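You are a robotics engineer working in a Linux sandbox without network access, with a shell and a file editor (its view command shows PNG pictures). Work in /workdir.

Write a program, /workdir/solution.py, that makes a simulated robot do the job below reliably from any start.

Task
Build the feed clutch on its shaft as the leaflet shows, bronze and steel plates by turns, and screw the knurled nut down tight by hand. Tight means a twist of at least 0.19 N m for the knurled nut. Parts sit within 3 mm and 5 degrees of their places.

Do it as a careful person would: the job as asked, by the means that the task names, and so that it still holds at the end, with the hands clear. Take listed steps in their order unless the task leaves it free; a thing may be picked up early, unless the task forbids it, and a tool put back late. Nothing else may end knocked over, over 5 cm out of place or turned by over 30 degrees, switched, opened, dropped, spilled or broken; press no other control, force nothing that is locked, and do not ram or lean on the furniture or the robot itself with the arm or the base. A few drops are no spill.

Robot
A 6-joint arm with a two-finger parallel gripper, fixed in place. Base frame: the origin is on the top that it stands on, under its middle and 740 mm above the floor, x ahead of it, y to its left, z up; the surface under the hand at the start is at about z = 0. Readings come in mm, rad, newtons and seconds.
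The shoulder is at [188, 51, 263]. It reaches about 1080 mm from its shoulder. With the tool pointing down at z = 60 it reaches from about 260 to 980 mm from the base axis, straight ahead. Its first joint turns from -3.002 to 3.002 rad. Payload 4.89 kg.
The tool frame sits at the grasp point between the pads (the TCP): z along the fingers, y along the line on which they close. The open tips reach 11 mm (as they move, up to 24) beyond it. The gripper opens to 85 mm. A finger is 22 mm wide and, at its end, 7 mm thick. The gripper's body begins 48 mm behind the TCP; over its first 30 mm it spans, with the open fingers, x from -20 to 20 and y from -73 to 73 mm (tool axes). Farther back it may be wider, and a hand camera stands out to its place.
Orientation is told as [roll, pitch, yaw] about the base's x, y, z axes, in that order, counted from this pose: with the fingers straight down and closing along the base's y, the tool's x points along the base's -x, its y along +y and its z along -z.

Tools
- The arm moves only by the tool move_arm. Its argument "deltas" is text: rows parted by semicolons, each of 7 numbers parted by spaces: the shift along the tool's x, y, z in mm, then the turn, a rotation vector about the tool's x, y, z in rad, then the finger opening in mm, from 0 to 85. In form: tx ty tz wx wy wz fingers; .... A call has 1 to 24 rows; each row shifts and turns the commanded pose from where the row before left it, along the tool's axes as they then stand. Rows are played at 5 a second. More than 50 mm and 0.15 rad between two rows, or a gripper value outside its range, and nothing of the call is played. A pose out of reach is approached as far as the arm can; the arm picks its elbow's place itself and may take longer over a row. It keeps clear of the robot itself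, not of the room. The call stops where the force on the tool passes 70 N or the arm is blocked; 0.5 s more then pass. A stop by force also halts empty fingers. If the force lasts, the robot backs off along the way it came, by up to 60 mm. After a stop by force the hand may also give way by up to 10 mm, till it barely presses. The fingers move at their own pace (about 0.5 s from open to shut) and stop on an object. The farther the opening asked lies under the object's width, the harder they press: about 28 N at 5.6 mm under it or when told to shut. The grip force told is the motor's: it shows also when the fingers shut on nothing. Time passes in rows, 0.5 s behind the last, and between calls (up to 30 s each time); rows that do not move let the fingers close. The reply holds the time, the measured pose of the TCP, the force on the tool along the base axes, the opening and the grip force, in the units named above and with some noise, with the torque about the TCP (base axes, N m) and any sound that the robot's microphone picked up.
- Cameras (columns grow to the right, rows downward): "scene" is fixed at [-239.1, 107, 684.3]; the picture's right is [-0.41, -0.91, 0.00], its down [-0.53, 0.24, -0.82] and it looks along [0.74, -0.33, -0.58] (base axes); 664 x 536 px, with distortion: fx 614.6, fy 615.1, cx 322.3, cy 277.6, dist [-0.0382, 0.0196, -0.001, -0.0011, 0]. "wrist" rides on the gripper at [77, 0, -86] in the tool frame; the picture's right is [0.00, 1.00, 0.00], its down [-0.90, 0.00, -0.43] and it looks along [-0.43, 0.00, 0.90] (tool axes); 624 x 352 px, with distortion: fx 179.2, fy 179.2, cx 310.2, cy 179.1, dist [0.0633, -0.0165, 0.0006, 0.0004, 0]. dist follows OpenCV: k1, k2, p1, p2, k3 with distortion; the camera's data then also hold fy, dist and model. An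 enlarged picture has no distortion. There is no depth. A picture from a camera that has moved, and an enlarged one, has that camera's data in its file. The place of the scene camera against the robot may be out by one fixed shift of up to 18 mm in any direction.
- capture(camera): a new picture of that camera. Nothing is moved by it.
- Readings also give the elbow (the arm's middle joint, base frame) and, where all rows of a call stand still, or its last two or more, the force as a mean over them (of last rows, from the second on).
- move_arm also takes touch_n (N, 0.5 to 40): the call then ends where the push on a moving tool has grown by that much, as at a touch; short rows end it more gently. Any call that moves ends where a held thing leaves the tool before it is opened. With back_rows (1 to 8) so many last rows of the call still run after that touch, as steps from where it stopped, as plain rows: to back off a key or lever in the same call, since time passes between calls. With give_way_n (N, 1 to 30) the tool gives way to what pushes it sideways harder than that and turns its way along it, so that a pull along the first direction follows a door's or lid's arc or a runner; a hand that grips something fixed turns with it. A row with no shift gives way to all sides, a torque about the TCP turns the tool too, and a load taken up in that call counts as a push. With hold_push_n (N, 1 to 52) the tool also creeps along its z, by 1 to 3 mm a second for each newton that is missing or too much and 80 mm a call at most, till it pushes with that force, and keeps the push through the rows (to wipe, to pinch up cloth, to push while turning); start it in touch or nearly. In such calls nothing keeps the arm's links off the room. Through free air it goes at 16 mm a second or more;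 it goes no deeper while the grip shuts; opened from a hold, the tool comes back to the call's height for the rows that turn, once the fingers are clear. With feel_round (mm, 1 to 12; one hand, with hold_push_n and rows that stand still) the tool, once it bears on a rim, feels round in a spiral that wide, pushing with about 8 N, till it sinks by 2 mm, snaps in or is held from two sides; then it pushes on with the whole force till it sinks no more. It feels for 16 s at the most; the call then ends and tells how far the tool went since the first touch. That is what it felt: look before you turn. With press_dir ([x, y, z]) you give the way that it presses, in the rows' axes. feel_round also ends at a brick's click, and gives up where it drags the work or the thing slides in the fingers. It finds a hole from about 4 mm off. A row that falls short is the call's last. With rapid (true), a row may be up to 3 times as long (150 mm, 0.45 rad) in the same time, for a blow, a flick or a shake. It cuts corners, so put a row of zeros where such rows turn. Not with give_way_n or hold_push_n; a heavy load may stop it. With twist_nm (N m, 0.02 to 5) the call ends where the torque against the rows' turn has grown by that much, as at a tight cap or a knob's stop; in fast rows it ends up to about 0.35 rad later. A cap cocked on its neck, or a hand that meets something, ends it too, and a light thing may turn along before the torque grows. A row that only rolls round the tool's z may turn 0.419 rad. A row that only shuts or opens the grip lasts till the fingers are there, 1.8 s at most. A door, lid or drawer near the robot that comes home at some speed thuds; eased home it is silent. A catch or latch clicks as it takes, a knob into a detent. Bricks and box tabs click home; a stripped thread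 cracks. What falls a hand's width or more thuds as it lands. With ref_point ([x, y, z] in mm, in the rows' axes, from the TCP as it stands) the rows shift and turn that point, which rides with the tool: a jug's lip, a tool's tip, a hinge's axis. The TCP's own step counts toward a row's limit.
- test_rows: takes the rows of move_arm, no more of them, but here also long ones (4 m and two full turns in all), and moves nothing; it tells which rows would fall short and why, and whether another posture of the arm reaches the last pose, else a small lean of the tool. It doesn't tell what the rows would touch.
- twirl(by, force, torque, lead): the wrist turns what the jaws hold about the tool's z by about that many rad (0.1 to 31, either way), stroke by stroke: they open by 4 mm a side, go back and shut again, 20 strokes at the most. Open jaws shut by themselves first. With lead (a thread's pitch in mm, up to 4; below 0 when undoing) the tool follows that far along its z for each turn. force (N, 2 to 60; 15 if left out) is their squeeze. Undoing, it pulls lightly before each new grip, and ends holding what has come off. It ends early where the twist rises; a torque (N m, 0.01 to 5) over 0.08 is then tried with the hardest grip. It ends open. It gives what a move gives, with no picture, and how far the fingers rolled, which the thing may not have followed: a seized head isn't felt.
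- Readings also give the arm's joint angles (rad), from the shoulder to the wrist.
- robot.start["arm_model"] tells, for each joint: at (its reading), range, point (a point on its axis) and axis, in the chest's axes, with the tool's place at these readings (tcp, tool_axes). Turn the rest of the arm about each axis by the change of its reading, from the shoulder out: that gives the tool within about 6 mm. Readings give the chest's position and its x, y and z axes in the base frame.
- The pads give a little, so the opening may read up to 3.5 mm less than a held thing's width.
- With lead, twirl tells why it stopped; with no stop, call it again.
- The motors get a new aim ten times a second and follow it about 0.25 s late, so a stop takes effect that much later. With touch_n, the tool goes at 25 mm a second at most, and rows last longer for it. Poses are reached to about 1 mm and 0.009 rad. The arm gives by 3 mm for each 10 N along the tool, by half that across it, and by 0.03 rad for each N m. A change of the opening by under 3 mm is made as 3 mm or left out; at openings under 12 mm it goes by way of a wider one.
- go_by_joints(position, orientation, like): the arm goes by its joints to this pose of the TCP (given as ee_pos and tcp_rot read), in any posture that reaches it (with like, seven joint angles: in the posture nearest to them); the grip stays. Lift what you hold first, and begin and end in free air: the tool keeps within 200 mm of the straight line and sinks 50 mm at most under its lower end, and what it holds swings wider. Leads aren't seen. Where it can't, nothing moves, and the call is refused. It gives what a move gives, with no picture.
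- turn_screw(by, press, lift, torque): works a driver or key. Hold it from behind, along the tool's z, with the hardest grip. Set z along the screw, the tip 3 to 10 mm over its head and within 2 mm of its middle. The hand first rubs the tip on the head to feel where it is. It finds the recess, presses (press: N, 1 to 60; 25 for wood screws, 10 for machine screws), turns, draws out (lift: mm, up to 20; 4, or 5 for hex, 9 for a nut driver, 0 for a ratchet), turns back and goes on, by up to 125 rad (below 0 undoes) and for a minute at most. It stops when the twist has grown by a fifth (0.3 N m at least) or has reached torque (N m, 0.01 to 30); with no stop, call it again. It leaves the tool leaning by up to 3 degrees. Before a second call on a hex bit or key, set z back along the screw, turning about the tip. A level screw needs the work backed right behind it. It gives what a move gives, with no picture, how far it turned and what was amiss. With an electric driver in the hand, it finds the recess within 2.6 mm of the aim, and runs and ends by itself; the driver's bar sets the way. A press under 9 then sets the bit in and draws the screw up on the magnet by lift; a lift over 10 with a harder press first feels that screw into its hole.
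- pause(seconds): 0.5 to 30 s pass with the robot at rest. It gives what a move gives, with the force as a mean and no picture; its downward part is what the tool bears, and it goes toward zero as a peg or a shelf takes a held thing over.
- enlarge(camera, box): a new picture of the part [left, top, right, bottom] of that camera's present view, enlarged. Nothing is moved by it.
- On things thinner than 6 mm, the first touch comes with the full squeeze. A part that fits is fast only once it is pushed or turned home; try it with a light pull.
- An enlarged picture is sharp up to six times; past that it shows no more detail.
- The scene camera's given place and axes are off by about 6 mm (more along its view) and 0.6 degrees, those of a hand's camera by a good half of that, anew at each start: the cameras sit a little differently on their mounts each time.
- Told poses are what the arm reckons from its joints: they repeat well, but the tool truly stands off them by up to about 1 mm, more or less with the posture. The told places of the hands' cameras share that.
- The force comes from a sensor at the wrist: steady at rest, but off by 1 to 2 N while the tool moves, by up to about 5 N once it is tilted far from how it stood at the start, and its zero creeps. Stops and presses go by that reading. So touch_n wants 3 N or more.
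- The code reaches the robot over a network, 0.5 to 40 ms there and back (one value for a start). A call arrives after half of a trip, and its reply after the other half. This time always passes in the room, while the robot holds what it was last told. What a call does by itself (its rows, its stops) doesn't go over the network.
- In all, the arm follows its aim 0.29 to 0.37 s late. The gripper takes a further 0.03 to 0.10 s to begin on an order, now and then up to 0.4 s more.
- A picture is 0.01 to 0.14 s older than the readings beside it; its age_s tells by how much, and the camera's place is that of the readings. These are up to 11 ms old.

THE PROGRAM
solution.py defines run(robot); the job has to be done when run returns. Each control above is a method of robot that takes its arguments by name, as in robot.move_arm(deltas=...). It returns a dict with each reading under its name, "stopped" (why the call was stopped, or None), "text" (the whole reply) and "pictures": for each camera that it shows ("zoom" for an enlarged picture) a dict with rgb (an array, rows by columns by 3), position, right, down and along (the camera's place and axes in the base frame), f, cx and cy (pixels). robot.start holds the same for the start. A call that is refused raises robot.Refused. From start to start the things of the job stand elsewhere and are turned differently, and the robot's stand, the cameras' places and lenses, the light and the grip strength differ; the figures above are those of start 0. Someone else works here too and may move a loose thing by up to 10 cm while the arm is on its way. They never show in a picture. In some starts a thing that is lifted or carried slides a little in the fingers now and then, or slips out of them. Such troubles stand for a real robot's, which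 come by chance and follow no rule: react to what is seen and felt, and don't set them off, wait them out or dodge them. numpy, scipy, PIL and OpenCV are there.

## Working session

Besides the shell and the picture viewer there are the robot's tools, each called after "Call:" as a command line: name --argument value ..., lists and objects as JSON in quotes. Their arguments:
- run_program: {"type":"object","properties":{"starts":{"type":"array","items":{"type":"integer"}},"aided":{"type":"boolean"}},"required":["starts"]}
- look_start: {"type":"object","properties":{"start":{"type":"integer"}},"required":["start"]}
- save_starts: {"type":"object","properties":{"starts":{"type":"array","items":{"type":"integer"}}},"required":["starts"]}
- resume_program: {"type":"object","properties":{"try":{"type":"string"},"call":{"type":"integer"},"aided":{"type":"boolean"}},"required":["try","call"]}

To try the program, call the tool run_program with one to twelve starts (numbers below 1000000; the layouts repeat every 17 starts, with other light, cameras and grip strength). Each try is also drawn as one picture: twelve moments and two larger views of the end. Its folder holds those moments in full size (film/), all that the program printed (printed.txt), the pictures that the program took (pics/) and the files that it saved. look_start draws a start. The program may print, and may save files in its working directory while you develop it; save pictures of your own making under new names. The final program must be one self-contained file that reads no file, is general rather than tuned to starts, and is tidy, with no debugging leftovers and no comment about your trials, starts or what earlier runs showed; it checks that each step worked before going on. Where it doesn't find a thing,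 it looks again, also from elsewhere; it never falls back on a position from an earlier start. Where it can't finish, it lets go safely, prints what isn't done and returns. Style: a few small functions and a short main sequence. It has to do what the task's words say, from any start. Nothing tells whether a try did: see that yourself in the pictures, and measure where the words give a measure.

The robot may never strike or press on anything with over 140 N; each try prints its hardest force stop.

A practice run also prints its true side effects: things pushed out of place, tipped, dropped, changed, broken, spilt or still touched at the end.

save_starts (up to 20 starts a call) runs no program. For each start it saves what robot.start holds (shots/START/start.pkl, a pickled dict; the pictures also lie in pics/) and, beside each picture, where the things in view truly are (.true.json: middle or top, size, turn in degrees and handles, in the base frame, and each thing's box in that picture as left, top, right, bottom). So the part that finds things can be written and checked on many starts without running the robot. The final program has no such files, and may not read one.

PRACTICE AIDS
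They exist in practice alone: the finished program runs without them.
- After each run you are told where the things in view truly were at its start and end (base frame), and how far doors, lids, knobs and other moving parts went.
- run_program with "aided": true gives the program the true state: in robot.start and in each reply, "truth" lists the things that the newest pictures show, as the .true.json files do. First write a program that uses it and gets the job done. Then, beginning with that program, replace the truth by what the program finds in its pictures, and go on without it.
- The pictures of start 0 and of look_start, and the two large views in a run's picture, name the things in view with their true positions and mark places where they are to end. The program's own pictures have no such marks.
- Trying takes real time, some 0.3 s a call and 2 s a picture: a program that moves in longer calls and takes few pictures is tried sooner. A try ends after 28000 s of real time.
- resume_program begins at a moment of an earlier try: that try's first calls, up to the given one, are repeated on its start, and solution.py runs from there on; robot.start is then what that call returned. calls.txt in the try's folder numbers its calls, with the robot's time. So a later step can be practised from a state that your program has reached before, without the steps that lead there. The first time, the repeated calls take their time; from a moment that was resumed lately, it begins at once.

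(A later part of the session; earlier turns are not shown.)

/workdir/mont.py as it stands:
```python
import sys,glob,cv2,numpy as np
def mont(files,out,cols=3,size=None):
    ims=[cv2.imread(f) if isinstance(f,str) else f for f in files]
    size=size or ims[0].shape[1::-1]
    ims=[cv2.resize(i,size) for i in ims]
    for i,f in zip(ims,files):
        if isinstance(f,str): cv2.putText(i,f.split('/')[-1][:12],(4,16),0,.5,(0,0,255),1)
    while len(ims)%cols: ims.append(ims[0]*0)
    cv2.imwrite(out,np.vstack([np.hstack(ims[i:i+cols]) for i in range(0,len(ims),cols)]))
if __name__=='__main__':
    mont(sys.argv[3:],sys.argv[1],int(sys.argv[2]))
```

```bash
cd /workdir && cat src/c_vision.py src/d_arm.py
```

```text
# -------------------------------------------------------------------- vision

CAMERA = pose((77, 0, -86), (0, -25.5 * DEG, 0)) @ spin(np.pi / 2)
SIGHT_STEPS = np.r_[0.9:8:0.9, 8:60:2.0, 60:130:5.0]


class View:
    """An undistorted picture. `blockers` tell which points lie in things that may hide others."""

    def __init__(self, picture, mount_error=np.eye(4), blockers=()):
        axes = np.stack([picture["right"], picture["down"], picture["along"]], 1)
        self.told = pose(picture["position"], Rotation.from_matrix(axes).as_rotvec())
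        self.camera = self.told @ mount_error
        self.focal, self.centre = picture["f"], np.array([picture["cx"], picture["cy"]])
        self.rgb = np.float32(picture["rgb"])
        self.size = np.array(self.rgb.shape[1::-1])
        self.blockers = list(blockers)
        smooth = np.log(cv2.GaussianBlur(self.rgb, (0, 0), 1.1) + 16)
        self.slopes = [cv2.Sobel(smooth, -1, *order, scale=1 / 8) for order in ((1, 0), (0, 1))]
        self.faint = max(0.02, 4 * np.median(norm(self.slopes[0], axis=2)))
        self.directional = None

    def project(self, points, camera=None):
        local = carry(inv(self.camera if camera is None else camera), points)
        return self.centre + self.focal * local[..., :2] / np.maximum(local[..., 2:], 1e-3)

    def pixels_per_mm(self, point):
        return self.focal / carry(inv(self.camera), point)[2]

    @staticmethod
    def sample(image, pixels):
        return cv2.remap(image, np.float32(pixels), None, cv2.INTER_LINEAR)

    def shows(self, shape, frame, points):
        """Which of the shape's points are in the picture with nothing in front of them."""
        eye = carry(inv(frame), self.camera[:3, 3])
        rays = points[:, None] + SIGHT_STEPS[:, None] * unit(eye - points)[:, None]
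        hidden = shape.contains(rays)
        for blocker in self.blockers:
            hidden |= blocker(carry(frame, rays))
        pixels = self.project(carry(frame, points))
        return ~hidden.any(1) & ((pixels > 4) & (pixels < self.size - 5)).all(1)

    def outline(self, shape, frame):
        """The shape's visible edge points, their pixels and their normals in the picture."""
        points, along = shape.edges(carry(inv(frame), self.camera[:3, 3]))
        pixels = self.project(carry(frame, points))
        step = self.project(carry(frame, points + along)) - pixels
        keep = self.shows(shape, frame, points) & (norm(step, axis=1) > 0.25 * self.pixels_per_mm(frame[:3, 3]))
        return points[keep], pixels[keep], unit(step[keep]) @ [[0, -1], [1, 0]]

    def contrast(self, slope_x, slope_y, normal_x, normal_y):
        across = norm(slope_x * normal_x + slope_y * normal_y, axis=-1)
        return np.maximum(across - norm(slope_x * normal_y - slope_y * normal_x, axis=-1), 0)

    def match(self, shape, frame, reach):
        """For each edge point the nearest clear edge within `reach` mm: point, pixel, normal, weight."""
        points, pixels, normals = self.outline(shape, frame)
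        if len(points) < 10:
            return points, pixels, normals, np.zeros(len(points))
        span = max(2.0, reach * self.pixels_per_mm(frame[:3, 3]))
        offsets = np.linspace(-span, span, 2 * int(2 * span) + 1)
        line = pixels[:, None] + offsets[:, None] * normals[:, None]
        power = self.contrast(*(self.sample(s, line) for s in self.slopes), *normals.T[:, :, None, None])
        before, middle, after = power[:, :-2], power[:, 1:-1], power[:, 2:]
        weight = (middle > before) * (middle >= after) * middle ** 2 / (middle ** 2 + self.faint ** 2)
        best = np.arange(len(points)), (weight * np.sqrt(middle) * np.exp(-(offsets[1:-1] / span) ** 2)).argmax(1)
        vertex = (after - before)[best] / np.maximum(2 * (2 * middle - before - after)[best], 1e-9)
        shift = offsets[1:-1][best[1]] + np.clip(vertex, -1, 1) * (offsets[1] - offsets[0])
        return points, pixels + shift[:, None] * normals, normals, weight[best]

    def slide(self, shape, frame, reach):
        """Shifts the shape across the picture to where its edges fit best: (score, frame)."""
        if self.directional is None:
            powers = [self.contrast(*self.slopes, *np.float32(heading(i * np.pi / 8)[:2])) for i in range(8)]
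            powers = [cv2.dilate(p ** 2 / (p ** 2 + np.float32(self.faint) ** 2), np.ones((3, 3))) for p in powers]
            self.directional = np.stack([cv2.GaussianBlur(p, (0, 0), 1.6) for p in powers])
        _, pixels, normals = self.outline(shape, frame)
        if len(pixels) < 20:
            return 0.0, frame
        every = len(pixels) // 130 + 1
        bins = np.int32(np.round(np.arctan2(normals[::every, 1], normals[::every, 0]) * 8 / np.pi)) % 8
        scale = self.pixels_per_mm(frame[:3, 3])
        steps = np.arange(-int(reach * scale / 3), int(reach * scale / 3) + 1) * 3
        columns, rows = (np.clip(np.int32(np.round(pixels[::every, i]))[:, None] + steps, 0, self.size[i] - 1)
                         for i in (0, 1))
        scores = self.directional[bins[:, None, None], rows[:, :, None], columns[:, None, :]].mean(0)
        row, column = np.unravel_index(scores.argmax(), scores.shape)
        target = self.project(frame[:3, 3]) + (steps[column], steps[row])
        ray = self.camera[:3, :3] @ np.r_[(target - self.centre) / self.focal, 1]
        moved = frame.copy()
        moved[:3, 3] = self.camera[:3, 3] + ray * (frame[2, 3] - self.camera[2, 3]) / ray[2]
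        return scores.max(), moved

    def misfit(self, matches, frame, camera=None):
        """Distances in pixels between the projected edge points and the edges matched to them."""
        points, pixels, normals, _ = matches
        return ((self.project(carry(frame, points), camera) - pixels) * normals).sum(1)


def refine(shape, frame, views, slack, reaches=(2.0, 1.2, 0.7, 0.5)):
    """Fits the shape's pose to the edges in the views: (share of edges that fit, frame).

    `slack` holds how far each of the three shifts and turns is expected to be off.
    """
    start, change, slack = frame, np.zeros(6), np.asarray(slack, float)
    probes = np.diag([0.01] * 3 + [0.0005] * 3)
    for reach in reaches:
        matches = [view.match(shape, frame, reach) for view in views]
        weight = np.concatenate([m[3] for m in matches])
        if len(weight) < 20:
            return 0.0, start
        scales = [view.pixels_per_mm(frame[:3, 3]) for view in views]

        def misses(trial):
            return np.concatenate([v.misfit(m, nudged(start, trial)) / s for v, m, s in zip(views, matches, scales)])

        miss = misses(change)
        slope = np.stack([(misses(change + probe) - miss) / probe.sum() for probe in probes], 1)
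        step = np.zeros(6)
        for _ in range(6):
            trust = weight / (1 + ((miss + slope @ step) / (0.35 * reach)) ** 2) ** 2 / reach ** 2
            step = -np.linalg.solve(slope.T * trust @ slope + np.diag(slack ** -2),
                                    slope.T * trust @ miss + change / slack ** 2)
        change = change + step
        frame = nudged(start, change)
    return float(np.mean(weight * np.exp(-((miss + slope @ step) / 0.5) ** 2))), frame


def search(shape, guesses, views, reach, slack, keep=4):
    """The best fit that can be reached from any of the guessed poses."""
    slid = sorted((views[0].slide(shape, guess, reach) for guess in guesses), key=lambda fit: -fit[0])
    return max((refine(shape, frame, views, slack) for _, frame in slid[:keep]), key=lambda fit: fit[0])


# ------------------------------------------------------ the arm and its room

AXIS = np.array([60.0, 0.0, 0.0])
SHOULDER_Z, UPPER_ARM, FOREARM = 263.0, 425.0, 392.0
WRIST_ASIDE, WRIST_LINK, TOOL_LENGTH = 134.0, 100.0, 242.0
TOOL_DOWN = pose(turn=(0, np.pi, 0))


def tip_reach(opening):
    """How far the fingertips stand beyond the TCP."""
    return np.interp(opening, (0, 20, 35, 50, 60, 70, 85), (23.9, 24.2, 23.1, 20.9, 18.9, 16.4, 11.1))


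def hand_balls(opening):
    """Balls (x, y, z, radius in the tool frame) that fill out fingers, gripper, camera and flange."""
    pad, tip = opening / 2, tip_reach(opening)
    half = [(x, pad + 3.5, tip - 3.5, 3.5) for x in (-8, 0, 8)]
    half += [(x, pad + 6, tip - back, 6) for x in (-5.5, 5.5) for back in (12, 22, 32)]
    half += [(x, pad + out, tip - 50, 12) for x in (-7, 7) for out in (8, 21)]
    half += [(0, 0.6 * pad + 34, -62, 17), (0, 48, -84, 18), (0, 20, -70, 21), (0, 22, -110, 18),
             (-47, 12, -90, 16), (-47, 12, -108, 16), (82, 9, -92, 19)]
    middle = [(x, 0, -59, 11) for x in (-9, 0, 9)] + [(-21, 0, -110, 18), (21, 0, -110, 18), (52, 0, -110, 10)]
    middle += [(0, 0, z, 45) for z in (-140, -175, -210, -245, -265)]
    return np.vstack([half, np.multiply(half, (1, -1, 1, 1)), middle])


def in_fingers(tool, opening):
    """A test for points that lie in the fingers or in the gripper's body."""
    def test(points):
        x, y, z = np.moveaxis(np.abs(carry(inv(tool), points) - (0, 0, tip_reach(opening) - 200)), -1, 0)
        fingers = (y > opening / 2 - 1) & (y < opening / 2 + 16) & (x < 12.5) & (z < 201)
        return fingers | (y < 75) & (x < 21) & (z < 162) & ((y > opening / 2 - 8) | (z < 135))
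    return test


def wrist_axes(places, z_axes):
    """For tool places and directions: the wrist's middle, and the arm's forward, side and wrist-link axes."""
    wrist = places - TOOL_LENGTH * z_axes
    x, y, _ = (wrist - AXIS).T
    bearing = np.arctan2(y, x) - np.arcsin(np.minimum(WRIST_ASIDE / np.hypot(x, y), 1))
    forward = np.stack([np.cos(bearing), np.sin(bearing), 0 * bearing], 1)
    side = np.cross(UP, forward)
    return wrist, forward, side, unit(np.cross(z_axes, side))


def roll_of(tools):
    """The angle of the last joint at these tool poses."""
    link = wrist_axes(tools[:, :3, 3], tools[:, :3, 2])[3]
    x_axes = tools[:, :3, 0]
    return np.arctan2((x_axes * np.cross(link, tools[:, :3, 2])).sum(1), -(x_axes * link).sum(1))


def tools_at(places, z_axes, rolls):
    link = wrist_axes(places, z_axes)[3]
    x_axes = np.sin(rolls)[:, None] * np.cross(link, z_axes) - np.cos(rolls)[:, None] * link
    tools = np.tile(np.eye(4), (len(places), 1, 1))
    tools[:, :3] = np.stack([x_axes, np.cross(z_axes, x_axes), z_axes, places], 2)
    return tools


def posture(tools):
    """For tool poses: how far within reach each is, and balls that fill out wrist and forearm."""
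    wrist, forward, side, link = wrist_axes(tools[:, :3, 3], tools[:, :3, 2])
    knee = wrist - WRIST_LINK * link
    out, up = ((knee - AXIS) * forward).sum(1), knee[:, 2] - SHOULDER_Z
    span = np.hypot(out, up)
    spare = np.minimum.reduce([UPPER_ARM + FOREARM - 4 - span, span - 155, out - 110,
                               200 * (3.0 - np.abs(roll_of(tools))), 200 * (0.85 - np.abs(side[:, None] @ tools[:, :3, 2:3]).ravel())])
    lift = np.arctan2(up, out) + np.arccos(np.clip((span ** 2 + UPPER_ARM ** 2 - FOREARM ** 2) / (2 * span * UPPER_ARM), -1, 1))
    elbow = AXIS + SHOULDER_Z * UP + UPPER_ARM * (np.cos(lift)[:, None] * forward + np.sin(lift)[:, None] * UP)
    end = knee - WRIST_ASIDE * side
    centres = [wrist - d * link for d in (50, 100, 125)] + [knee - d * side for d in (50, 90, 134, 160)]
    centres += [end + share * (elbow - end) for share in (0.12, 0.25, 0.4, 0.55, 0.7)]
    centres = np.stack(centres, 1)
    return spare, np.concatenate([centres, np.full(centres.shape[:2] + (1,), 46.0)], 2)


@dataclass
class Block:
    """An obstacle: a box about its frame's origin, its upright corners rounded by `rounding`."""
    frame: np.ndarray
    half: tuple
    rounding: float = 0.0
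    margin: float = 0.0

    def distance(self, points):
        over = np.abs(carry(inv(self.frame), points)) - self.half
        level = norm(np.maximum(over[..., :2], 0), axis=-1) + np.minimum(over[..., :2].max(-1), 0) - self.rounding
        both = np.stack([level, over[..., 2]], -1)
        return norm(np.maximum(both, 0), axis=-1) + np.minimum(both.max(-1), 0) - self.margin

    def contains(self, points):
        return self.distance(points) < -self.margin


def post(frame, radius, height, margin=0.0):
    return Block(frame @ pose((0, 0, height / 2)), (0, 0, height / 2), radius, margin)


TABLE = Block(pose((0, 0, -500)), (3000, 3000, 500))
ROBOT_FOOT = [Block(pose((-50, -50, 85)), (200, 162, 16), margin=4), post(pose(AXIS), 80, 330)]


def clearance(tools, balls, blocks):
    """For each tool pose the least gap between the blocks and the arm with these balls on its tool."""
    spare, arm = posture(tools)
    centres = np.einsum("nij,kj->nki", tools[:, :3, :3], balls[:, :3]) + tools[:, None, :3, 3]
    centres = np.concatenate([centres, arm[..., :3]], 1)
    radii = np.r_[balls[:, 3], arm[0, :, 3]]
    gaps = np.min([(block.distance(centres) - radii).min(1) for block in blocks], 0)
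    return np.where(spare < 0, spare - 100, gaps)


def straight(start, goal, step=45.0):
    """Poses along a straight line, the goal included."""
    shift, turn = goal[:3, 3] - start[:3, 3], turn_of(goal @ inv(start))
    count = int(max(norm(shift) / step, norm(turn) / 0.14)) + 1
    return [nudged(start, np.r_[shift, turn] * (i + 1) / count) for i in range(count)]


def swing(start, goal):
    """Poses along a curve round the robot that keeps the last joint within its range."""
    ends = np.stack([start, goal])
    x, y, z = (ends[:, :3, 3] - AXIS).T
    states = np.c_[np.hypot(x, y), np.arctan2(y, x), z, roll_of(ends), ends[:, :3, 2]]
    for count in range(1, 200):
        radius, bearing, z, roll, *z_axes = np.linspace(*states, count + 1).T
        places = AXIS + np.stack([radius * np.cos(bearing), radius * np.sin(bearing), z], 1)
        tools = tools_at(places, unit(np.stack(z_axes, 1)), roll)
        steps = inv(tools[:-1]) @ tools[1:]
        turns = Rotation.from_matrix(steps[:, :3, :3]).magnitude()
        if norm(steps[:, :3, 3], axis=1).max() < 47 and turns.max() < 0.142:
            return list(tools[1:])
    raise Setback("there is no smooth way between two poses")


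def overhead(tool, height):
    """The pose above this one, drawn back into reach where need be."""
    outward = unit((tool[:3, 3] - AXIS) * (1, 1, 0))
    places = np.array([(*tool[:2, 3], max(height, tool[2, 3])) + d * outward
                       for d in sorted(range(-300, 200, 15), key=abs)])
    tools = tools_at(places, np.tile(tool[:3, 2], (len(places), 1)), np.repeat(roll_of(tool[None]), len(places)))
    return tools[np.argmax(posture(tools)[0] > 3)]


class Arm:
    """Moves the tool by poses and keeps the latest readings."""

    def __init__(self, robot):
        self.robot = robot
        self.opening = 85.0
        self.mount_error = np.eye(4)
        self.note(robot.start)
        self.aim = self.tool

    def note(self, reply):
        self.reply = reply
        self.tool = pose(reply["ee_pos"], Rotation.from_euler("xyz", reply["tcp_rot"]).as_rotvec()) @ TOOL_DOWN
        self.gap = reply["finger_gap"]

    def play(self, tools, **options):
        """Goes through the poses; tells whether it got to the end without a stop."""
        for first in range(0, len(tools), 24):
            rows = []
            for tool in tools[first:first + 24]:
                step, self.aim = inv(self.aim) @ tool, tool
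                rows.append(" ".join(f"{v:.5f}" for v in (*step[:3, 3], *turn_of(step), self.opening)))
            self.note(self.robot.move_arm(deltas="; ".join(rows), **options))
            if self.reply["stopped"] or norm((self.tool - self.aim)[:3, 3]) > 6:
                self.aim = self.tool
                return False
        return True

    def line(self, goal, step=45.0, **options):
        return self.play(straight(self.aim, goal, step), **options)

    def settle(self, goal, within=0.45):
        """Takes out what is left of the arm's error at a goal in free air."""
        for _ in range(3):
            if norm((self.tool - goal)[:2, 3]) < within and abs((self.tool - goal)[2, 3]) < 2 * within:
                break
            self.aim = nudged(self.aim, np.r_[0.8 * (self.tool - self.aim)[:3, 3], 0, 0, 0])
            self.line(goal)

    def grip(self, opening):
        self.opening = float(np.clip(opening, 0, 85))
        self.play([self.aim])

    def route(self, goal, balls, blocks):
        """Poses that lead to the goal with room to spare, or None."""
        ends = clearance(np.stack([self.aim, goal]), balls, blocks)
        for height in (0, 120, 190, 260, 340, 420):
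            corners = [self.aim, overhead(self.aim, height), overhead(goal, height), goal]
            legs = [swing(a, b) for a, b in zip(corners, corners[1:]) if not np.allclose(a, b, atol=0.01)]
            tools = [tool for leg in legs for tool in leg + leg[-1:]][:-1] or [goal]
            fine = np.array([t for a, b in zip([self.aim] + tools, tools) for t in straight(a, b, 16)])
            away = [norm(fine[:, :3, 3] - end[:3, 3], axis=1) for end in (self.aim, goal)]
            wanted = np.minimum.reduce([np.full(len(fine), 22.0)] + [e - 2 + 0.1 * a for e, a in zip(ends, away)])
            if (clearance(fine, balls, blocks) > wanted).all():
                return tools
        return None

    def picture(self, box, blockers=()):
        zoom = self.robot.enlarge(camera="wrist", box=[int(round(v)) for v in box])["pictures"]["zoom"]
        return View(zoom, self.mount_error, [in_fingers(self.tool, self.gap), *blockers])

    def close_up(self, point, radius, blockers=()):
        """An enlarged picture of the ball with this radius about the point."""
        lens = self.robot.start["pictures"]["wrist"]
        rows, columns = lens["rgb"].shape[:2]
        x, y, z = carry(inv(self.tool @ CAMERA), point)
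        half = np.clip(lens["f"] * radius * norm((x, y, z)) / z ** 2, rows / 12, rows / 2) * np.array([columns / rows, 1])
        middle = np.clip((lens["cx"] + lens["f"] * x / z, lens["cy"] + lens["f"] * y / z), half, (columns, rows) - half)
        return self.picture(np.r_[middle - half, middle + half], blockers)
```

```bash
cd /workdir && ls src my runs | head -150; cat devtools.py t5.py; cat src/m_survey.py m_survey.py 2>/dev/null
```

```text
my:
F.npy
a.png
b.png
core.py
scene0.png
scene1.png
scene2.png
wrist0.png
wrist1.png

runs:
002_start12
003_start12
004_start12
005_start12
006_start0
006_start1
006_start2
006_start3
006_start4
006_start5
006_start6
006_start7
006_start8

src:
a_geometry.py
b_shapes.py
c_vision.py
d_arm.py
import sys,glob,pickle,json,time,importlib.util,numpy as np,cv2
np.set_printoptions(suppress=True,precision=2,linewidth=170)
src=''.join(open(f).read() for f in sorted(glob.glob('/workdir/src/[a-y]_*.py')))
open('/workdir/my/core.py','w').write(src); sys.path.insert(0,'/workdir/my')
from core import *
from mont import mont
def overlay(view,shape,frame,gain=1.0,text='',up=1):
    im=np.clip(view.rgb[:,:,::-1]*gain,0,255).astype(np.uint8).copy()
    if up!=1: im=cv2.resize(im,None,fx=up,fy=up,interpolation=cv2.INTER_CUBIC)
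    _,px,_=view.outline(shape,frame)
    for u in px:
        u=(u+.5)*up-.5
        cv2.circle(im,(int(u[0]*16),int(u[1]*16)),14,(0,255,0),-1,cv2.LINE_AA,4)
    cv2.putText(im,text,(4,im.shape[0]-8),0,.55,(0,0,255),2)
    return im
def desc(f): return '%s yaw %.1f tilt %.1f'%(f[:3,3].round(2),yaw_of(f)/DEG,tilt_of(f)/DEG)
from devtools import *
S=pickle.load(open('runs/005_start12/shots.pkl','rb'));F=np.load('my/F.npy')
V={}
for s in S:
    if 'dist' not in s[2]: V.setdefault(s[0],[]).append(View(s[2],F))
print((inv(pose(S[0][1]['ee_pos'])@np.diag([-1,1,-1,1]))@V['base'][0].told).round(3),CAMERA.round(3))
ims=[]
free=[9,9,9,.2,.2,.3]
for n,sh,P,sym in (('hub',HUB,[619,-352,0],2),('drum',DRUM,[613,-187,0],4),('bronze',BRONZE,[756,-190,24],4),('steel',STEEL,[387,-196,24],6),('collar',COLLAR,[368,-375,24],0),('press',PRESSURE,[208,-329,14],0),('ring',RING,[955,-352,24],0),('nut',NUT,[307,-410,0],0),('spring',SPRING,[208,-407,0],0),('base',STAND,[569,-275,0],2)):
    t=time.time()
    g=[pose(np.add(P,[4,-5,0]))@spin(a) for a in (np.arange(0,2*np.pi/sym,10*DEG) if sym else [0])]
    if n in('nut','spring'):
        g=[pose(np.add(P,[4,-5,18]),heading(d)*tl*DEG)@pose((0,0,-sh.height/2)) for tl in (20,35,50) for d in np.arange(12)*30*DEG]
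    vs=V[n][:2]
    s1,f1=search(sh,g,vs[:1],12,free)
    s,f=search(sh,g,vs,12,free)
    print(n,'%.2f'%s1,desc(f1),'| %.2f'%s,desc(f),carry(f,[0,0,sh.height/2]),round(time.time()-t,2),vs[0].faint)
    ims+=[overlay(v,sh,f,2 if n in('drum','nut','press') else 1.2) for v in vs]
mont(ims[:4]+ims[10:12]+ims[13:],'my/a.png',3)
import pickle
def run(robot):
    arm=Arm(robot); log=[]
    orig=robot.enlarge
    def enl(cam,box,tag):
        z=orig(camera=cam,box=box)['pictures']['zoom']; log.append((tag,z,arm.tool.copy())); return z
    enl('scene',[0,0,664,536],'scene'); enl('wrist',[0,0,624,352],'wrist0')
    T={}
    for t in robot.start['truth']: T.setdefault(t['name'],[]).append(t['centre'])
    A=np.mean(T['lugged bronze plate'],0); B=np.mean(T['splined steel plate'],0)
    blocks=[TABLE]+ROBOT_FOOT
    def over(P,z,roll):
        g=overhead(tools_at(np.array([[P[0],P[1],z]]),-UP[None],np.array([roll]))[0],z)
        r=arm.route(g,hand_balls(85),blocks)
        ok=arm.play(r); 
        if not ok: print(arm.reply['stopped'])
    C=(A+B)/2
    over(C,420,0); enl('wrist',[0,0,624,352],'over')
    over(C,420,np.pi/2); enl('wrist',[0,0,624,352],'over')
    for P in (A,C,B):
        over(P+[0,-45,0],330,0); enl('wrist',[128,0,492,205],'survey')
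    pickle.dump(log,open('log.pkl','wb'))
```

Call:
run_program --starts '[9,10,11,12,13,14,15,16]' --aided true

```text
start 9: the program ran to its end; ended at 14 s after 12 calls; force stops 0; side effects: none; picture: runs/007_start9/film.png
truly, at the start (base frame, mm): thrust ring middle [940.0, -336.0, 26.0], turned -167.0 degrees; clutch drum middle [1039.0, -251.0, 24.0], turned -107.0 degrees; splined hub middle [893.0, -404.0, 28.0], turned 9.0 degrees; lugged bronze plate middle [901.0, -160.0, 26.0], turned 177.0 degrees; splined steel plate middle [492.0, -187.0, 26.0], turned -179.0 degrees; lugged bronze plate middle [811.0, -180.0, 26.0], turned -175.0 degrees; splined steel plate middle [403.0, -163.0, 26.0], turned -145.0 degrees; lugged bronze plate middle [721.0, -201.0, 26.0], turned -167.0 degrees; splined steel plate middle [315.0, -138.0, 26.0], turned -111.0 degrees; lugged bronze plate middle [920.0, -248.0, 26.0], turned -159.0 degrees; splined steel plate middle [468.0, -274.0, 26.0], turned -77.0 degrees; lugged bronze plate middle [831.0, -268.0, 26.0], turned -151.0 degrees; pressure plate middle [342.0, -234.0, 21.0], turned 66.0 degrees; clutch spring middle [226.0, -285.0, 26.0], turned 149.0 degrees; spring collar middle [444.0, -361.0, 27.0], turned 164.0 degrees; knurled nut middle [375.0, -322.0, 21.0], turned 43.0 degrees
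truly, at the end (base frame, mm): thrust ring middle [940.0, -336.0, 26.0], turned -167.0 degrees; clutch drum middle [1039.0, -251.0, 24.0], turned -107.0 degrees; splined hub middle [893.0, -404.0, 28.0], turned 9.0 degrees; lugged bronze plate middle [901.0, -160.0, 26.0], turned 177.0 degrees; splined steel plate middle [492.0, -187.0, 26.0], turned -179.0 degrees; lugged bronze plate middle [811.0, -180.0, 26.0], turned -175.0 degrees; splined steel plate middle [403.0, -163.0, 26.0], turned -145.0 degrees; lugged bronze plate middle [721.0, -201.0, 26.0], turned -167.0 degrees; splined steel plate middle [315.0, -138.0, 26.0], turned -111.0 degrees; lugged bronze plate middle [920.0, -248.0, 26.0], turned -159.0 degrees; splined steel plate middle [468.0, -274.0, 26.0], turned -77.0 degrees; lugged bronze plate middle [831.0, -268.0, 26.0], turned -151.0 degrees; pressure plate middle [342.0, -234.0, 21.0], turned 66.0 degrees; clutch spring middle [226.0, -285.0, 26.0], turned 149.0 degrees; spring collar middle [444.0, -361.0, 27.0], turned 164.0 degrees; knurled nut middle [375.0, -322.0, 21.0], turned 43.0 degrees

start 10: the program ran to its end; ended at 13 s after 12 calls; force stops 0; side effects: none; picture: runs/007_start10/film.png
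truly, at the start (base frame, mm): thrust ring middle [894.0, -330.0, 26.0], turned -168.0 degrees; clutch drum middle [712.0, -381.0, 38.0], turned -51.0 degrees; splined hub middle [996.0, -342.0, 21.0], turned -83.0 degrees; lugged bronze plate middle [857.0, -154.0, 26.0], turned 176.0 degrees; splined steel plate middle [463.0, -186.0, 26.0], turned -164.0 degrees; lugged bronze plate middle [767.0, -173.0, 26.0], turned -176.0 degrees; splined steel plate middle [371.0, -185.0, 26.0], turned -130.0 degrees; lugged bronze plate middle [677.0, -191.0, 26.0], turned -168.0 degrees; splined steel plate middle [279.0, -184.0, 26.0], turned -96.0 degrees; lugged bronze plate middle [875.0, -242.0, 26.0], turned -160.0 degrees; splined steel plate middle [462.0, -276.0, 26.0], turned -62.0 degrees; lugged bronze plate middle [785.0, -261.0, 26.0], turned -152.0 degrees; pressure plate middle [370.0, -275.0, 21.0], turned 179.0 degrees; clutch spring middle [306.0, -311.0, 26.0], turned 129.0 degrees; spring collar middle [461.0, -366.0, 27.0], turned 179.0 degrees; knurled nut middle [343.0, -407.0, 17.0], turned 169.0 degrees
truly, at the end (base frame, mm): thrust ring middle [894.0, -330.0, 26.0], turned -168.0 degrees; clutch drum middle [712.0, -381.0, 38.0], turned -51.0 degrees; splined hub middle [996.0, -342.0, 21.0], turned -83.0 degrees; lugged bronze plate middle [857.0, -154.0, 26.0], turned 176.0 degrees; splined steel plate middle [463.0, -186.0, 26.0], turned -164.0 degrees; lugged bronze plate middle [767.0, -173.0, 26.0], turned -176.0 degrees; splined steel plate middle [371.0, -185.0, 26.0], turned -130.0 degrees; lugged bronze plate middle [677.0, -191.0, 26.0], turned -168.0 degrees; splined steel plate middle [279.0, -184.0, 26.0], turned -96.0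 degrees; lugged bronze plate middle [875.0, -242.0, 26.0], turned -160.0 degrees; splined steel plate middle [462.0, -276.0, 26.0], turned -62.0 degrees; lugged bronze plate middle [785.0, -261.0, 26.0], turned -152.0 degrees; pressure plate middle [370.0, -275.0, 21.0], turned 179.0 degrees; clutch spring middle [306.0, -311.0, 26.0], turned 129.0 degrees; spring collar middle [461.0, -366.0, 27.0], turned 179.0 degrees; knurled nut middle [343.0, -407.0, 17.0], turned 169.0 degrees

start 11: the program ran to its end; ended at 12 s after 12 calls; force stops 0; side effects: none; picture: runs/007_start11/film.png
truly, at the start (base frame, mm): thrust ring middle [896.0, -266.0, 26.0], turned -161.0 degrees; clutch drum middle [681.0, -315.0, 38.0], turned 167.0 degrees; splined hub middle [963.0, -320.0, 21.0], turned -120.0 degrees; lugged bronze plate middle [836.0, -96.0, 26.0], turned -177.0 degrees; splined steel plate middle [377.0, -220.0, 26.0], turned -163.0 degrees; lugged bronze plate middle [749.0, -127.0, 26.0], turned -169.0 degrees; splined steel plate middle [285.0, -220.0, 26.0], turned -129.0 degrees; lugged bronze plate middle [663.0, -157.0, 26.0], turned -161.0 degrees; splined steel plate middle [193.0, -220.0, 26.0], turned -95.0 degrees; lugged bronze plate middle [866.0, -181.0, 26.0], turned -153.0 degrees; splined steel plate middle [377.0, -310.0, 26.0], turned -61.0 degrees; lugged bronze plate middle [779.0, -212.0, 26.0], turned -145.0 degrees; pressure plate middle [285.0, -310.0, 21.0], turned 180.0 degrees; clutch spring middle [259.0, -146.0, 12.0], turned -60.0 degrees; spring collar middle [377.0, -400.0, 27.0], turned 180.0 degrees; knurled nut middle [267.0, -459.0, 7.0], turned 167.0 degrees
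truly, at the end (base frame, mm): thrust ring middle [896.0, -266.0, 26.0], turned -161.0 degrees; clutch drum middle [681.0, -315.0, 38.0], turned 167.0 degrees; splined hub middle [963.0, -320.0, 21.0], turned -120.0 degrees; lugged bronze plate middle [836.0, -96.0, 26.0], turned -177.0 degrees; splined steel plate middle [377.0, -220.0, 26.0], turned -163.0 degrees; lugged bronze plate middle [749.0, -127.0, 26.0], turned -169.0 degrees; splined steel plate middle [285.0, -220.0, 26.0], turned -129.0 degrees; lugged bronze plate middle [663.0, -157.0, 26.0], turned -161.0 degrees; splined steel plate middle [193.0, -220.0, 26.0], turned -95.0 degrees; lugged bronze plate middle [866.0, -181.0, 26.0], turned -153.0 degrees; splined steel plate middle [377.0, -310.0, 26.0], turned -61.0 degrees; lugged bronze plate middle [779.0, -212.0, 26.0], turned -145.0 degrees; pressure plate middle [285.0, -310.0, 21.0], turned 180.0 degrees; clutch spring middle [259.0, -146.0, 12.0], turned -60.0 degrees; spring collar middle [377.0, -400.0, 27.0], turned 180.0 degrees; knurled nut middle [267.0, -459.0, 7.0], turned 167.0 degrees

start 12: the program ran to its end; ended at 14 s after 12 calls; force stops 0; side effects: none; picture: runs/007_start12/film.png
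truly, at the start (base frame, mm): thrust ring middle [955.0, -352.0, 26.0], turned -175.0 degrees; clutch drum middle [613.0, -187.0, 24.0], turned -38.0 degrees; splined hub middle [619.0, -352.0, 21.0], turned -108.0 degrees; lugged bronze plate middle [939.0, -173.0, 26.0], turned 169.0 degrees; splined steel plate middle [387.0, -196.0, 26.0], turned -169.0 degrees; lugged bronze plate middle [848.0, -181.0, 26.0], turned 177.0 degrees; splined steel plate middle [296.0, -186.0, 26.0], turned -135.0 degrees; lugged bronze plate middle [756.0, -190.0, 26.0], turned -175.0 degrees; splined steel plate middle [204.0, -176.0, 26.0], turned -101.0 degrees; lugged bronze plate middle [947.0, -263.0, 26.0], turned -167.0 degrees; splined steel plate middle [378.0, -285.0, 26.0], turned -67.0 degrees; lugged bronze plate middle [856.0, -271.0, 26.0], turned -159.0 degrees; pressure plate middle [208.0, -329.0, 21.0], turned 90.0 degrees; clutch spring middle [208.0, -407.0, 18.0], turned -92.0 degrees; spring collar middle [368.0, -375.0, 27.0], turned 174.0 degrees; knurled nut middle [307.0, -410.0, 18.0], turned 173.0 degrees
truly, at the end (base frame, mm): thrust ring middle [955.0, -352.0, 26.0], turned -175.0 degrees; clutch drum middle [613.0, -187.0, 24.0], turned -38.0 degrees; splined hub middle [619.0, -352.0, 21.0], turned -108.0 degrees; lugged bronze plate middle [939.0, -173.0, 26.0], turned 169.0 degrees; splined steel plate middle [387.0, -196.0, 26.0], turned -169.0 degrees; lugged bronze plate middle [848.0, -181.0, 26.0], turned 177.0 degrees; splined steel plate middle [296.0, -186.0, 26.0], turned -135.0 degrees; lugged bronze plate middle [756.0, -190.0, 26.0], turned -175.0 degrees; splined steel plate middle [204.0, -176.0, 26.0], turned -101.0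 degrees; lugged bronze plate middle [947.0, -263.0, 26.0], turned -167.0 degrees; splined steel plate middle [378.0, -285.0, 26.0], turned -67.0 degrees; lugged bronze plate middle [856.0, -271.0, 26.0], turned -159.0 degrees; pressure plate middle [208.0, -329.0, 21.0], turned 90.0 degrees; clutch spring middle [208.0, -407.0, 18.0], turned -92.0 degrees; spring collar middle [368.0, -375.0, 27.0], turned 174.0 degrees; knurled nut middle [307.0, -410.0, 18.0], turned 173.0 degrees

start 13: the program ran to its end; ended at 13 s after 12 calls; force stops 0; side effects: none; picture: runs/007_start13/film.png
truly, at the start (base frame, mm): thrust ring middle [848.0, -412.0, 26.0], turned 178.0 degrees; clutch drum middle [738.0, -127.0, 24.0], turned 154.0 degrees; splined hub middle [505.0, -365.0, 21.0], turned -134.0 degrees; lugged bronze plate middle [854.0, -232.0, 26.0], turned 162.0 degrees; splined steel plate middle [352.0, -227.0, 26.0], turned -169.0 degrees; lugged bronze plate middle [763.0, -229.0, 26.0], turned 170.0 degrees; splined steel plate middle [261.0, -217.0, 26.0], turned -135.0 degrees; lugged bronze plate middle [671.0, -225.0, 26.0], turned 178.0 degrees; splined steel plate middle [169.0, -208.0, 26.0], turned -101.0 degrees; lugged bronze plate middle [851.0, -322.0, 26.0], turned -174.0 degrees; splined steel plate middle [343.0, -316.0, 26.0], turned -67.0 degrees; lugged bronze plate middle [759.0, -319.0, 26.0], turned -166.0 degrees; pressure plate middle [251.0, -307.0, 21.0], turned 174.0 degrees; clutch spring middle [448.0, -271.0, 18.0], turned 48.0 degrees; spring collar middle [334.0, -406.0, 27.0], turned 174.0 degrees; knurled nut middle [262.0, -380.0, 21.0], turned -177.0 degrees
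truly, at the end (base frame, mm): thrust ring middle [848.0, -412.0, 26.0], turned 178.0 degrees; clutch drum middle [738.0, -127.0, 24.0], turned 154.0 degrees; splined hub middle [505.0, -365.0, 21.0], turned -134.0 degrees; lugged bronze plate middle [854.0, -232.0, 26.0], turned 162.0 degrees; splined steel plate middle [352.0, -227.0, 26.0], turned -169.0 degrees; lugged bronze plate middle [763.0, -229.0, 26.0], turned 170.0 degrees; splined steel plate middle [261.0, -217.0, 26.0], turned -135.0 degrees; lugged bronze plate middle [671.0, -225.0, 26.0], turned 178.0 degrees; splined steel plate middle [169.0, -208.0, 26.0], turned -101.0 degrees; lugged bronze plate middle [851.0, -322.0, 26.0], turned -174.0 degrees; splined steel plate middle [343.0, -316.0, 26.0], turned -67.0 degrees; lugged bronze plate middle [759.0, -319.0, 26.0], turned -166.0 degrees; pressure plate middle [251.0, -307.0, 21.0], turned 174.0 degrees; clutch spring middle [448.0, -271.0, 18.0], turned 48.0 degrees; spring collar middle [334.0, -406.0, 27.0], turned 174.0 degrees; knurled nut middle [262.0, -380.0, 21.0], turned -177.0 degrees

start 14: the program ran to its end; ended at 14 s after 12 calls; force stops 0; side effects: none; picture: runs/007_start14/film.png
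truly, at the start (base frame, mm): thrust ring middle [771.0, -418.0, 26.0], turned 179.0 degrees; clutch drum middle [891.0, -246.0, 24.0], turned -118.0 degrees; splined hub middle [846.0, -426.0, 21.0], turned -147.0 degrees; lugged bronze plate middle [774.0, -238.0, 26.0], turned 163.0 degrees; splined steel plate middle [297.0, -257.0, 26.0], turned -159.0 degrees; lugged bronze plate middle [682.0, -237.0, 26.0], turned 171.0 degrees; splined steel plate middle [206.0, -263.0, 26.0], turned -125.0 degrees; lugged bronze plate middle [590.0, -235.0, 26.0], turned 179.0 degrees; splined steel plate middle [114.0, -270.0, 26.0], turned -91.0 degrees; lugged bronze plate middle [773.0, -328.0, 26.0], turned -173.0 degrees; splined steel plate middle [304.0, -346.0, 26.0], turned -57.0 degrees; lugged bronze plate middle [681.0, -327.0, 26.0], turned -165.0 degrees; pressure plate middle [192.0, -358.0, 21.0], turned 48.0 degrees; clutch spring middle [399.0, -366.0, 18.0], turned 1.0 degrees; spring collar middle [310.0, -436.0, 27.0], turned -176.0 degrees; knurled nut middle [164.0, -499.0, 14.0], turned 67.0 degrees
truly, at the end (base frame, mm): thrust ring middle [771.0, -418.0, 26.0], turned 179.0 degrees; clutch drum middle [891.0, -246.0, 24.0], turned -118.0 degrees; splined hub middle [846.0, -426.0, 21.0], turned -147.0 degrees; lugged bronze plate middle [774.0, -238.0, 26.0], turned 163.0 degrees; splined steel plate middle [297.0, -257.0, 26.0], turned -159.0 degrees; lugged bronze plate middle [682.0, -237.0, 26.0], turned 171.0 degrees; splined steel plate middle [206.0, -263.0, 26.0], turned -125.0 degrees; lugged bronze plate middle [590.0, -235.0, 26.0], turned 179.0 degrees; splined steel plate middle [114.0, -270.0, 26.0], turned -91.0 degrees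; lugged bronze plate middle [773.0, -328.0, 26.0], turned -173.0 degrees; splined steel plate middle [304.0, -346.0, 26.0], turned -57.0 degrees; lugged bronze plate middle [681.0, -327.0, 26.0], turned -165.0 degrees; pressure plate middle [192.0, -358.0, 21.0], turned 48.0 degrees; clutch spring middle [399.0, -366.0, 18.0], turned 1.0 degrees; spring collar middle [310.0, -436.0, 27.0], turned -176.0 degrees; knurled nut middle [164.0, -499.0, 14.0], turned 67.0 degrees

start 15: the program ran to its end; ended at 11 s after 12 calls; force stops 0; side effects: none; picture: runs/007_start15/film.png
truly, at the start (base frame, mm): thrust ring middle [116.0, 545.0, 26.0], turned -45.0 degrees; clutch drum middle [325.0, 274.0, 24.0], turned 112.0 degrees; lugged bronze plate middle [-12.0, 418.0, 26.0], turned -61.0 degrees; splined steel plate middle [319.0, -52.0, 26.0], turned -3.0 degrees; lugged bronze plate middle [53.0, 353.0, 26.0], turned -53.0 degrees; splined steel plate middle [405.0, -83.0, 26.0], turned 31.0 degrees; lugged bronze plate middle [118.0, 288.0, 26.0], turned -45.0 degrees; splined steel plate middle [492.0, -115.0, 26.0], turned 65.0 degrees; lugged bronze plate middle [52.0, 481.0, 26.0], turned -37.0 degrees; splined steel plate middle [350.0, 33.0, 26.0], turned 99.0 degrees; lugged bronze plate middle [117.0, 416.0, 26.0], turned -29.0 degrees; pressure plate middle [436.0, 1.0, 21.0], turned -20.0 degrees; clutch spring middle [240.0, 141.0, 18.0], turned 4.0 degrees; spring collar middle [381.0, 117.0, 27.0], turned -20.0 degrees; knurled nut middle [496.0, 53.0, 21.0], turned -103.0 degrees; parts board middle [434.0, -3.0, 14.0], turned -20.0 degrees
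truly, at the end (base frame, mm): thrust ring middle [116.0, 545.0, 26.0], turned -45.0 degrees; clutch drum middle [325.0, 274.0, 24.0], turned 112.0 degrees; lugged bronze plate middle [-12.0, 418.0, 26.0], turned -61.0 degrees; splined steel plate middle [319.0, -52.0, 26.0], turned -3.0 degrees; lugged bronze plate middle [53.0, 353.0, 26.0], turned -53.0 degrees; splined steel plate middle [405.0, -83.0, 26.0], turned 31.0 degrees; lugged bronze plate middle [118.0, 288.0, 26.0], turned -45.0 degrees; splined steel plate middle [492.0, -115.0, 26.0], turned 65.0 degrees; lugged bronze plate middle [52.0, 481.0, 26.0], turned -37.0 degrees; splined steel plate middle [350.0, 33.0, 26.0], turned 99.0 degrees; lugged bronze plate middle [117.0, 416.0, 26.0], turned -29.0 degrees; pressure plate middle [436.0, 1.0, 21.0], turned -20.0 degrees; clutch spring middle [240.0, 141.0, 18.0], turned 4.0 degrees; spring collar middle [381.0, 117.0, 27.0], turned -20.0 degrees; knurled nut middle [496.0, 53.0, 21.0], turned -103.0 degrees; parts board middle [434.0, -3.0, 14.0], turned -20.0 degrees
None

start 16: the program ran to its end; ended at 12 s after 12 calls; force stops 0; side effects: none; picture: runs/007_start16/film.png
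truly, at the start (base frame, mm): thrust ring middle [902.0, -395.0, 26.0], turned 174.0 degrees; clutch drum middle [602.0, -407.0, 24.0], turned 9.0 degrees; splined hub middle [837.0, -537.0, 21.0], turned -123.0 degrees; lugged bronze plate middle [919.0, -215.0, 26.0], turned 158.0 degrees; splined steel plate middle [439.0, -233.0, 26.0], turned -161.0 degrees; lugged bronze plate middle [828.0, -207.0, 26.0], turned 166.0 degrees; splined steel plate middle [348.0, -237.0, 26.0], turned -127.0 degrees; lugged bronze plate middle [736.0, -198.0, 26.0], turned 174.0 degrees; splined steel plate middle [256.0, -240.0, 26.0], turned -93.0 degrees; lugged bronze plate middle [911.0, -305.0, 26.0], turned -178.0 degrees; splined steel plate middle [443.0, -323.0, 26.0], turned -59.0 degrees; lugged bronze plate middle [819.0, -296.0, 26.0], turned -170.0 degrees; pressure plate middle [282.0, -353.0, 21.0], turned -22.0 degrees; clutch spring middle [265.0, -515.0, 12.0], turned 97.0 degrees; spring collar middle [446.0, -413.0, 27.0], turned -178.0 degrees; knurled nut middle [362.0, -437.0, 21.0], turned -36.0 degrees
truly, at the end (base frame, mm): thrust ring middle [902.0, -395.0, 26.0], turned 174.0 degrees; clutch drum middle [602.0, -407.0, 24.0], turned 9.0 degrees; splined hub middle [837.0, -537.0, 21.0], turned -123.0 degrees; lugged bronze plate middle [919.0, -215.0, 26.0], turned 158.0 degrees; splined steel plate middle [439.0, -233.0, 26.0], turned -161.0 degrees; lugged bronze plate middle [828.0, -207.0, 26.0], turned 166.0 degrees; splined steel plate middle [348.0, -237.0, 26.0], turned -127.0 degrees; lugged bronze plate middle [736.0, -198.0, 26.0], turned 174.0 degrees; splined steel plate middle [256.0, -240.0, 26.0], turned -93.0 degrees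; lugged bronze plate middle [911.0, -305.0, 26.0], turned -178.0 degrees; splined steel plate middle [443.0, -323.0, 26.0], turned -59.0 degrees; lugged bronze plate middle [819.0, -296.0, 26.0], turned -170.0 degrees; pressure plate middle [282.0, -353.0, 21.0], turned -22.0 degrees; clutch spring middle [265.0, -515.0, 12.0], turned 97.0 degrees; spring collar middle [446.0, -413.0, 27.0], turned -178.0 degrees; knurled nut middle [362.0, -437.0, 21.0], turned -36.0 degrees
```

View /workdir/start0/pics/000_scene.png

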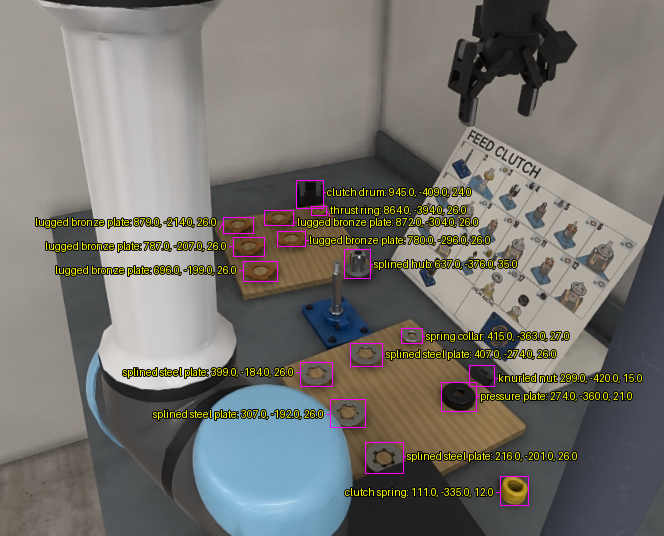

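```bash
cd /workdir && cat mont.py && cat > t7.py <<'E'
from devtools import *
def log(s): return pickle.load(open(glob.glob(f'runs/00[67]_start{s}/log.pkl')[0],'rb'))
if __name__=='__main__':
    ims=[]
    for s in (0,4,9):
        L=log(s)
        for t,z,T in L: print(t,z['rgb'].shape,z['f'],T[:3,3].round())
        ims+=[z['rgb'][:,:,::-1] for t,z,T in L[2:]]+[L[1][1]['rgb'][:,:,::-1]]
    mont(ims,'my/a.png',3)
E
python3 t7.py
```

```text
import sys,glob,cv2,numpy as np
def mont(files,out,cols=3,size=None):
    ims=[cv2.imread(f) if isinstance(f,str) else f for f in files]
    size=size or ims[0].shape[1::-1]
    ims=[cv2.resize(i,size) for i in ims]
    for i,f in zip(ims,files):
        if isinstance(f,str): cv2.putText(i,f.split('/')[-1][:12],(4,16),0,.5,(0,0,255),1)
    while len(ims)%cols: ims.append(ims[0]*0)
    cv2.imwrite(out,np.vstack([np.hstack(ims[i:i+cols]) for i in range(0,len(ims),cols)]))
if __name__=='__main__':
    mont(sys.argv[3:],sys.argv[1],int(sys.argv[2]))
scene (536, 664, 3) 605.4 [ 377. -430.  410.]
wrist0 (350, 624, 3) 171.6 [ 377. -430.  410.]
over (350, 624, 3) 171.6 [ 568. -228.  420.]
over (350, 624, 3) 171.6 [ 568. -228.  420.]
survey (350, 624, 3) 317.6 [ 803. -289.  330.]
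survey (350, 624, 3) 317.6 [ 567. -274.  330.]
survey (350, 624, 3) 317.6 [ 333. -257.  330.]
scene (536, 664, 3) 696.4 [ 360. -394.  363.]
wrist0 (350, 624, 3) 171.6 [ 360. -394.  363.]
over (350, 624, 3) 171.6 [ 559. -201.  420.]
over (350, 624, 3) 171.6 [ 560. -200.  420.]
survey (350, 624, 3) 317.6 [ 795. -263.  330.]
survey (350, 624, 3) 317.6 [ 559. -246.  330.]
survey (350, 624, 3) 317.6 [ 323. -228.  330.]
scene (536, 664, 3) 499.7 [ 401. -479.  366.]
wrist0 (350, 624, 3) 171.6 [ 401. -479.  366.]
over (350, 624, 3) 171.6 [ 628. -201.  420.]
over (350, 624, 3) 171.6 [ 628. -201.  420.]
survey (350, 624, 3) 317.6 [ 837. -256.  330.]
survey (350, 624, 3) 317.6 [ 628. -246.  329.]
survey (350, 624, 3) 317.6 [ 420. -235.  329.]
```

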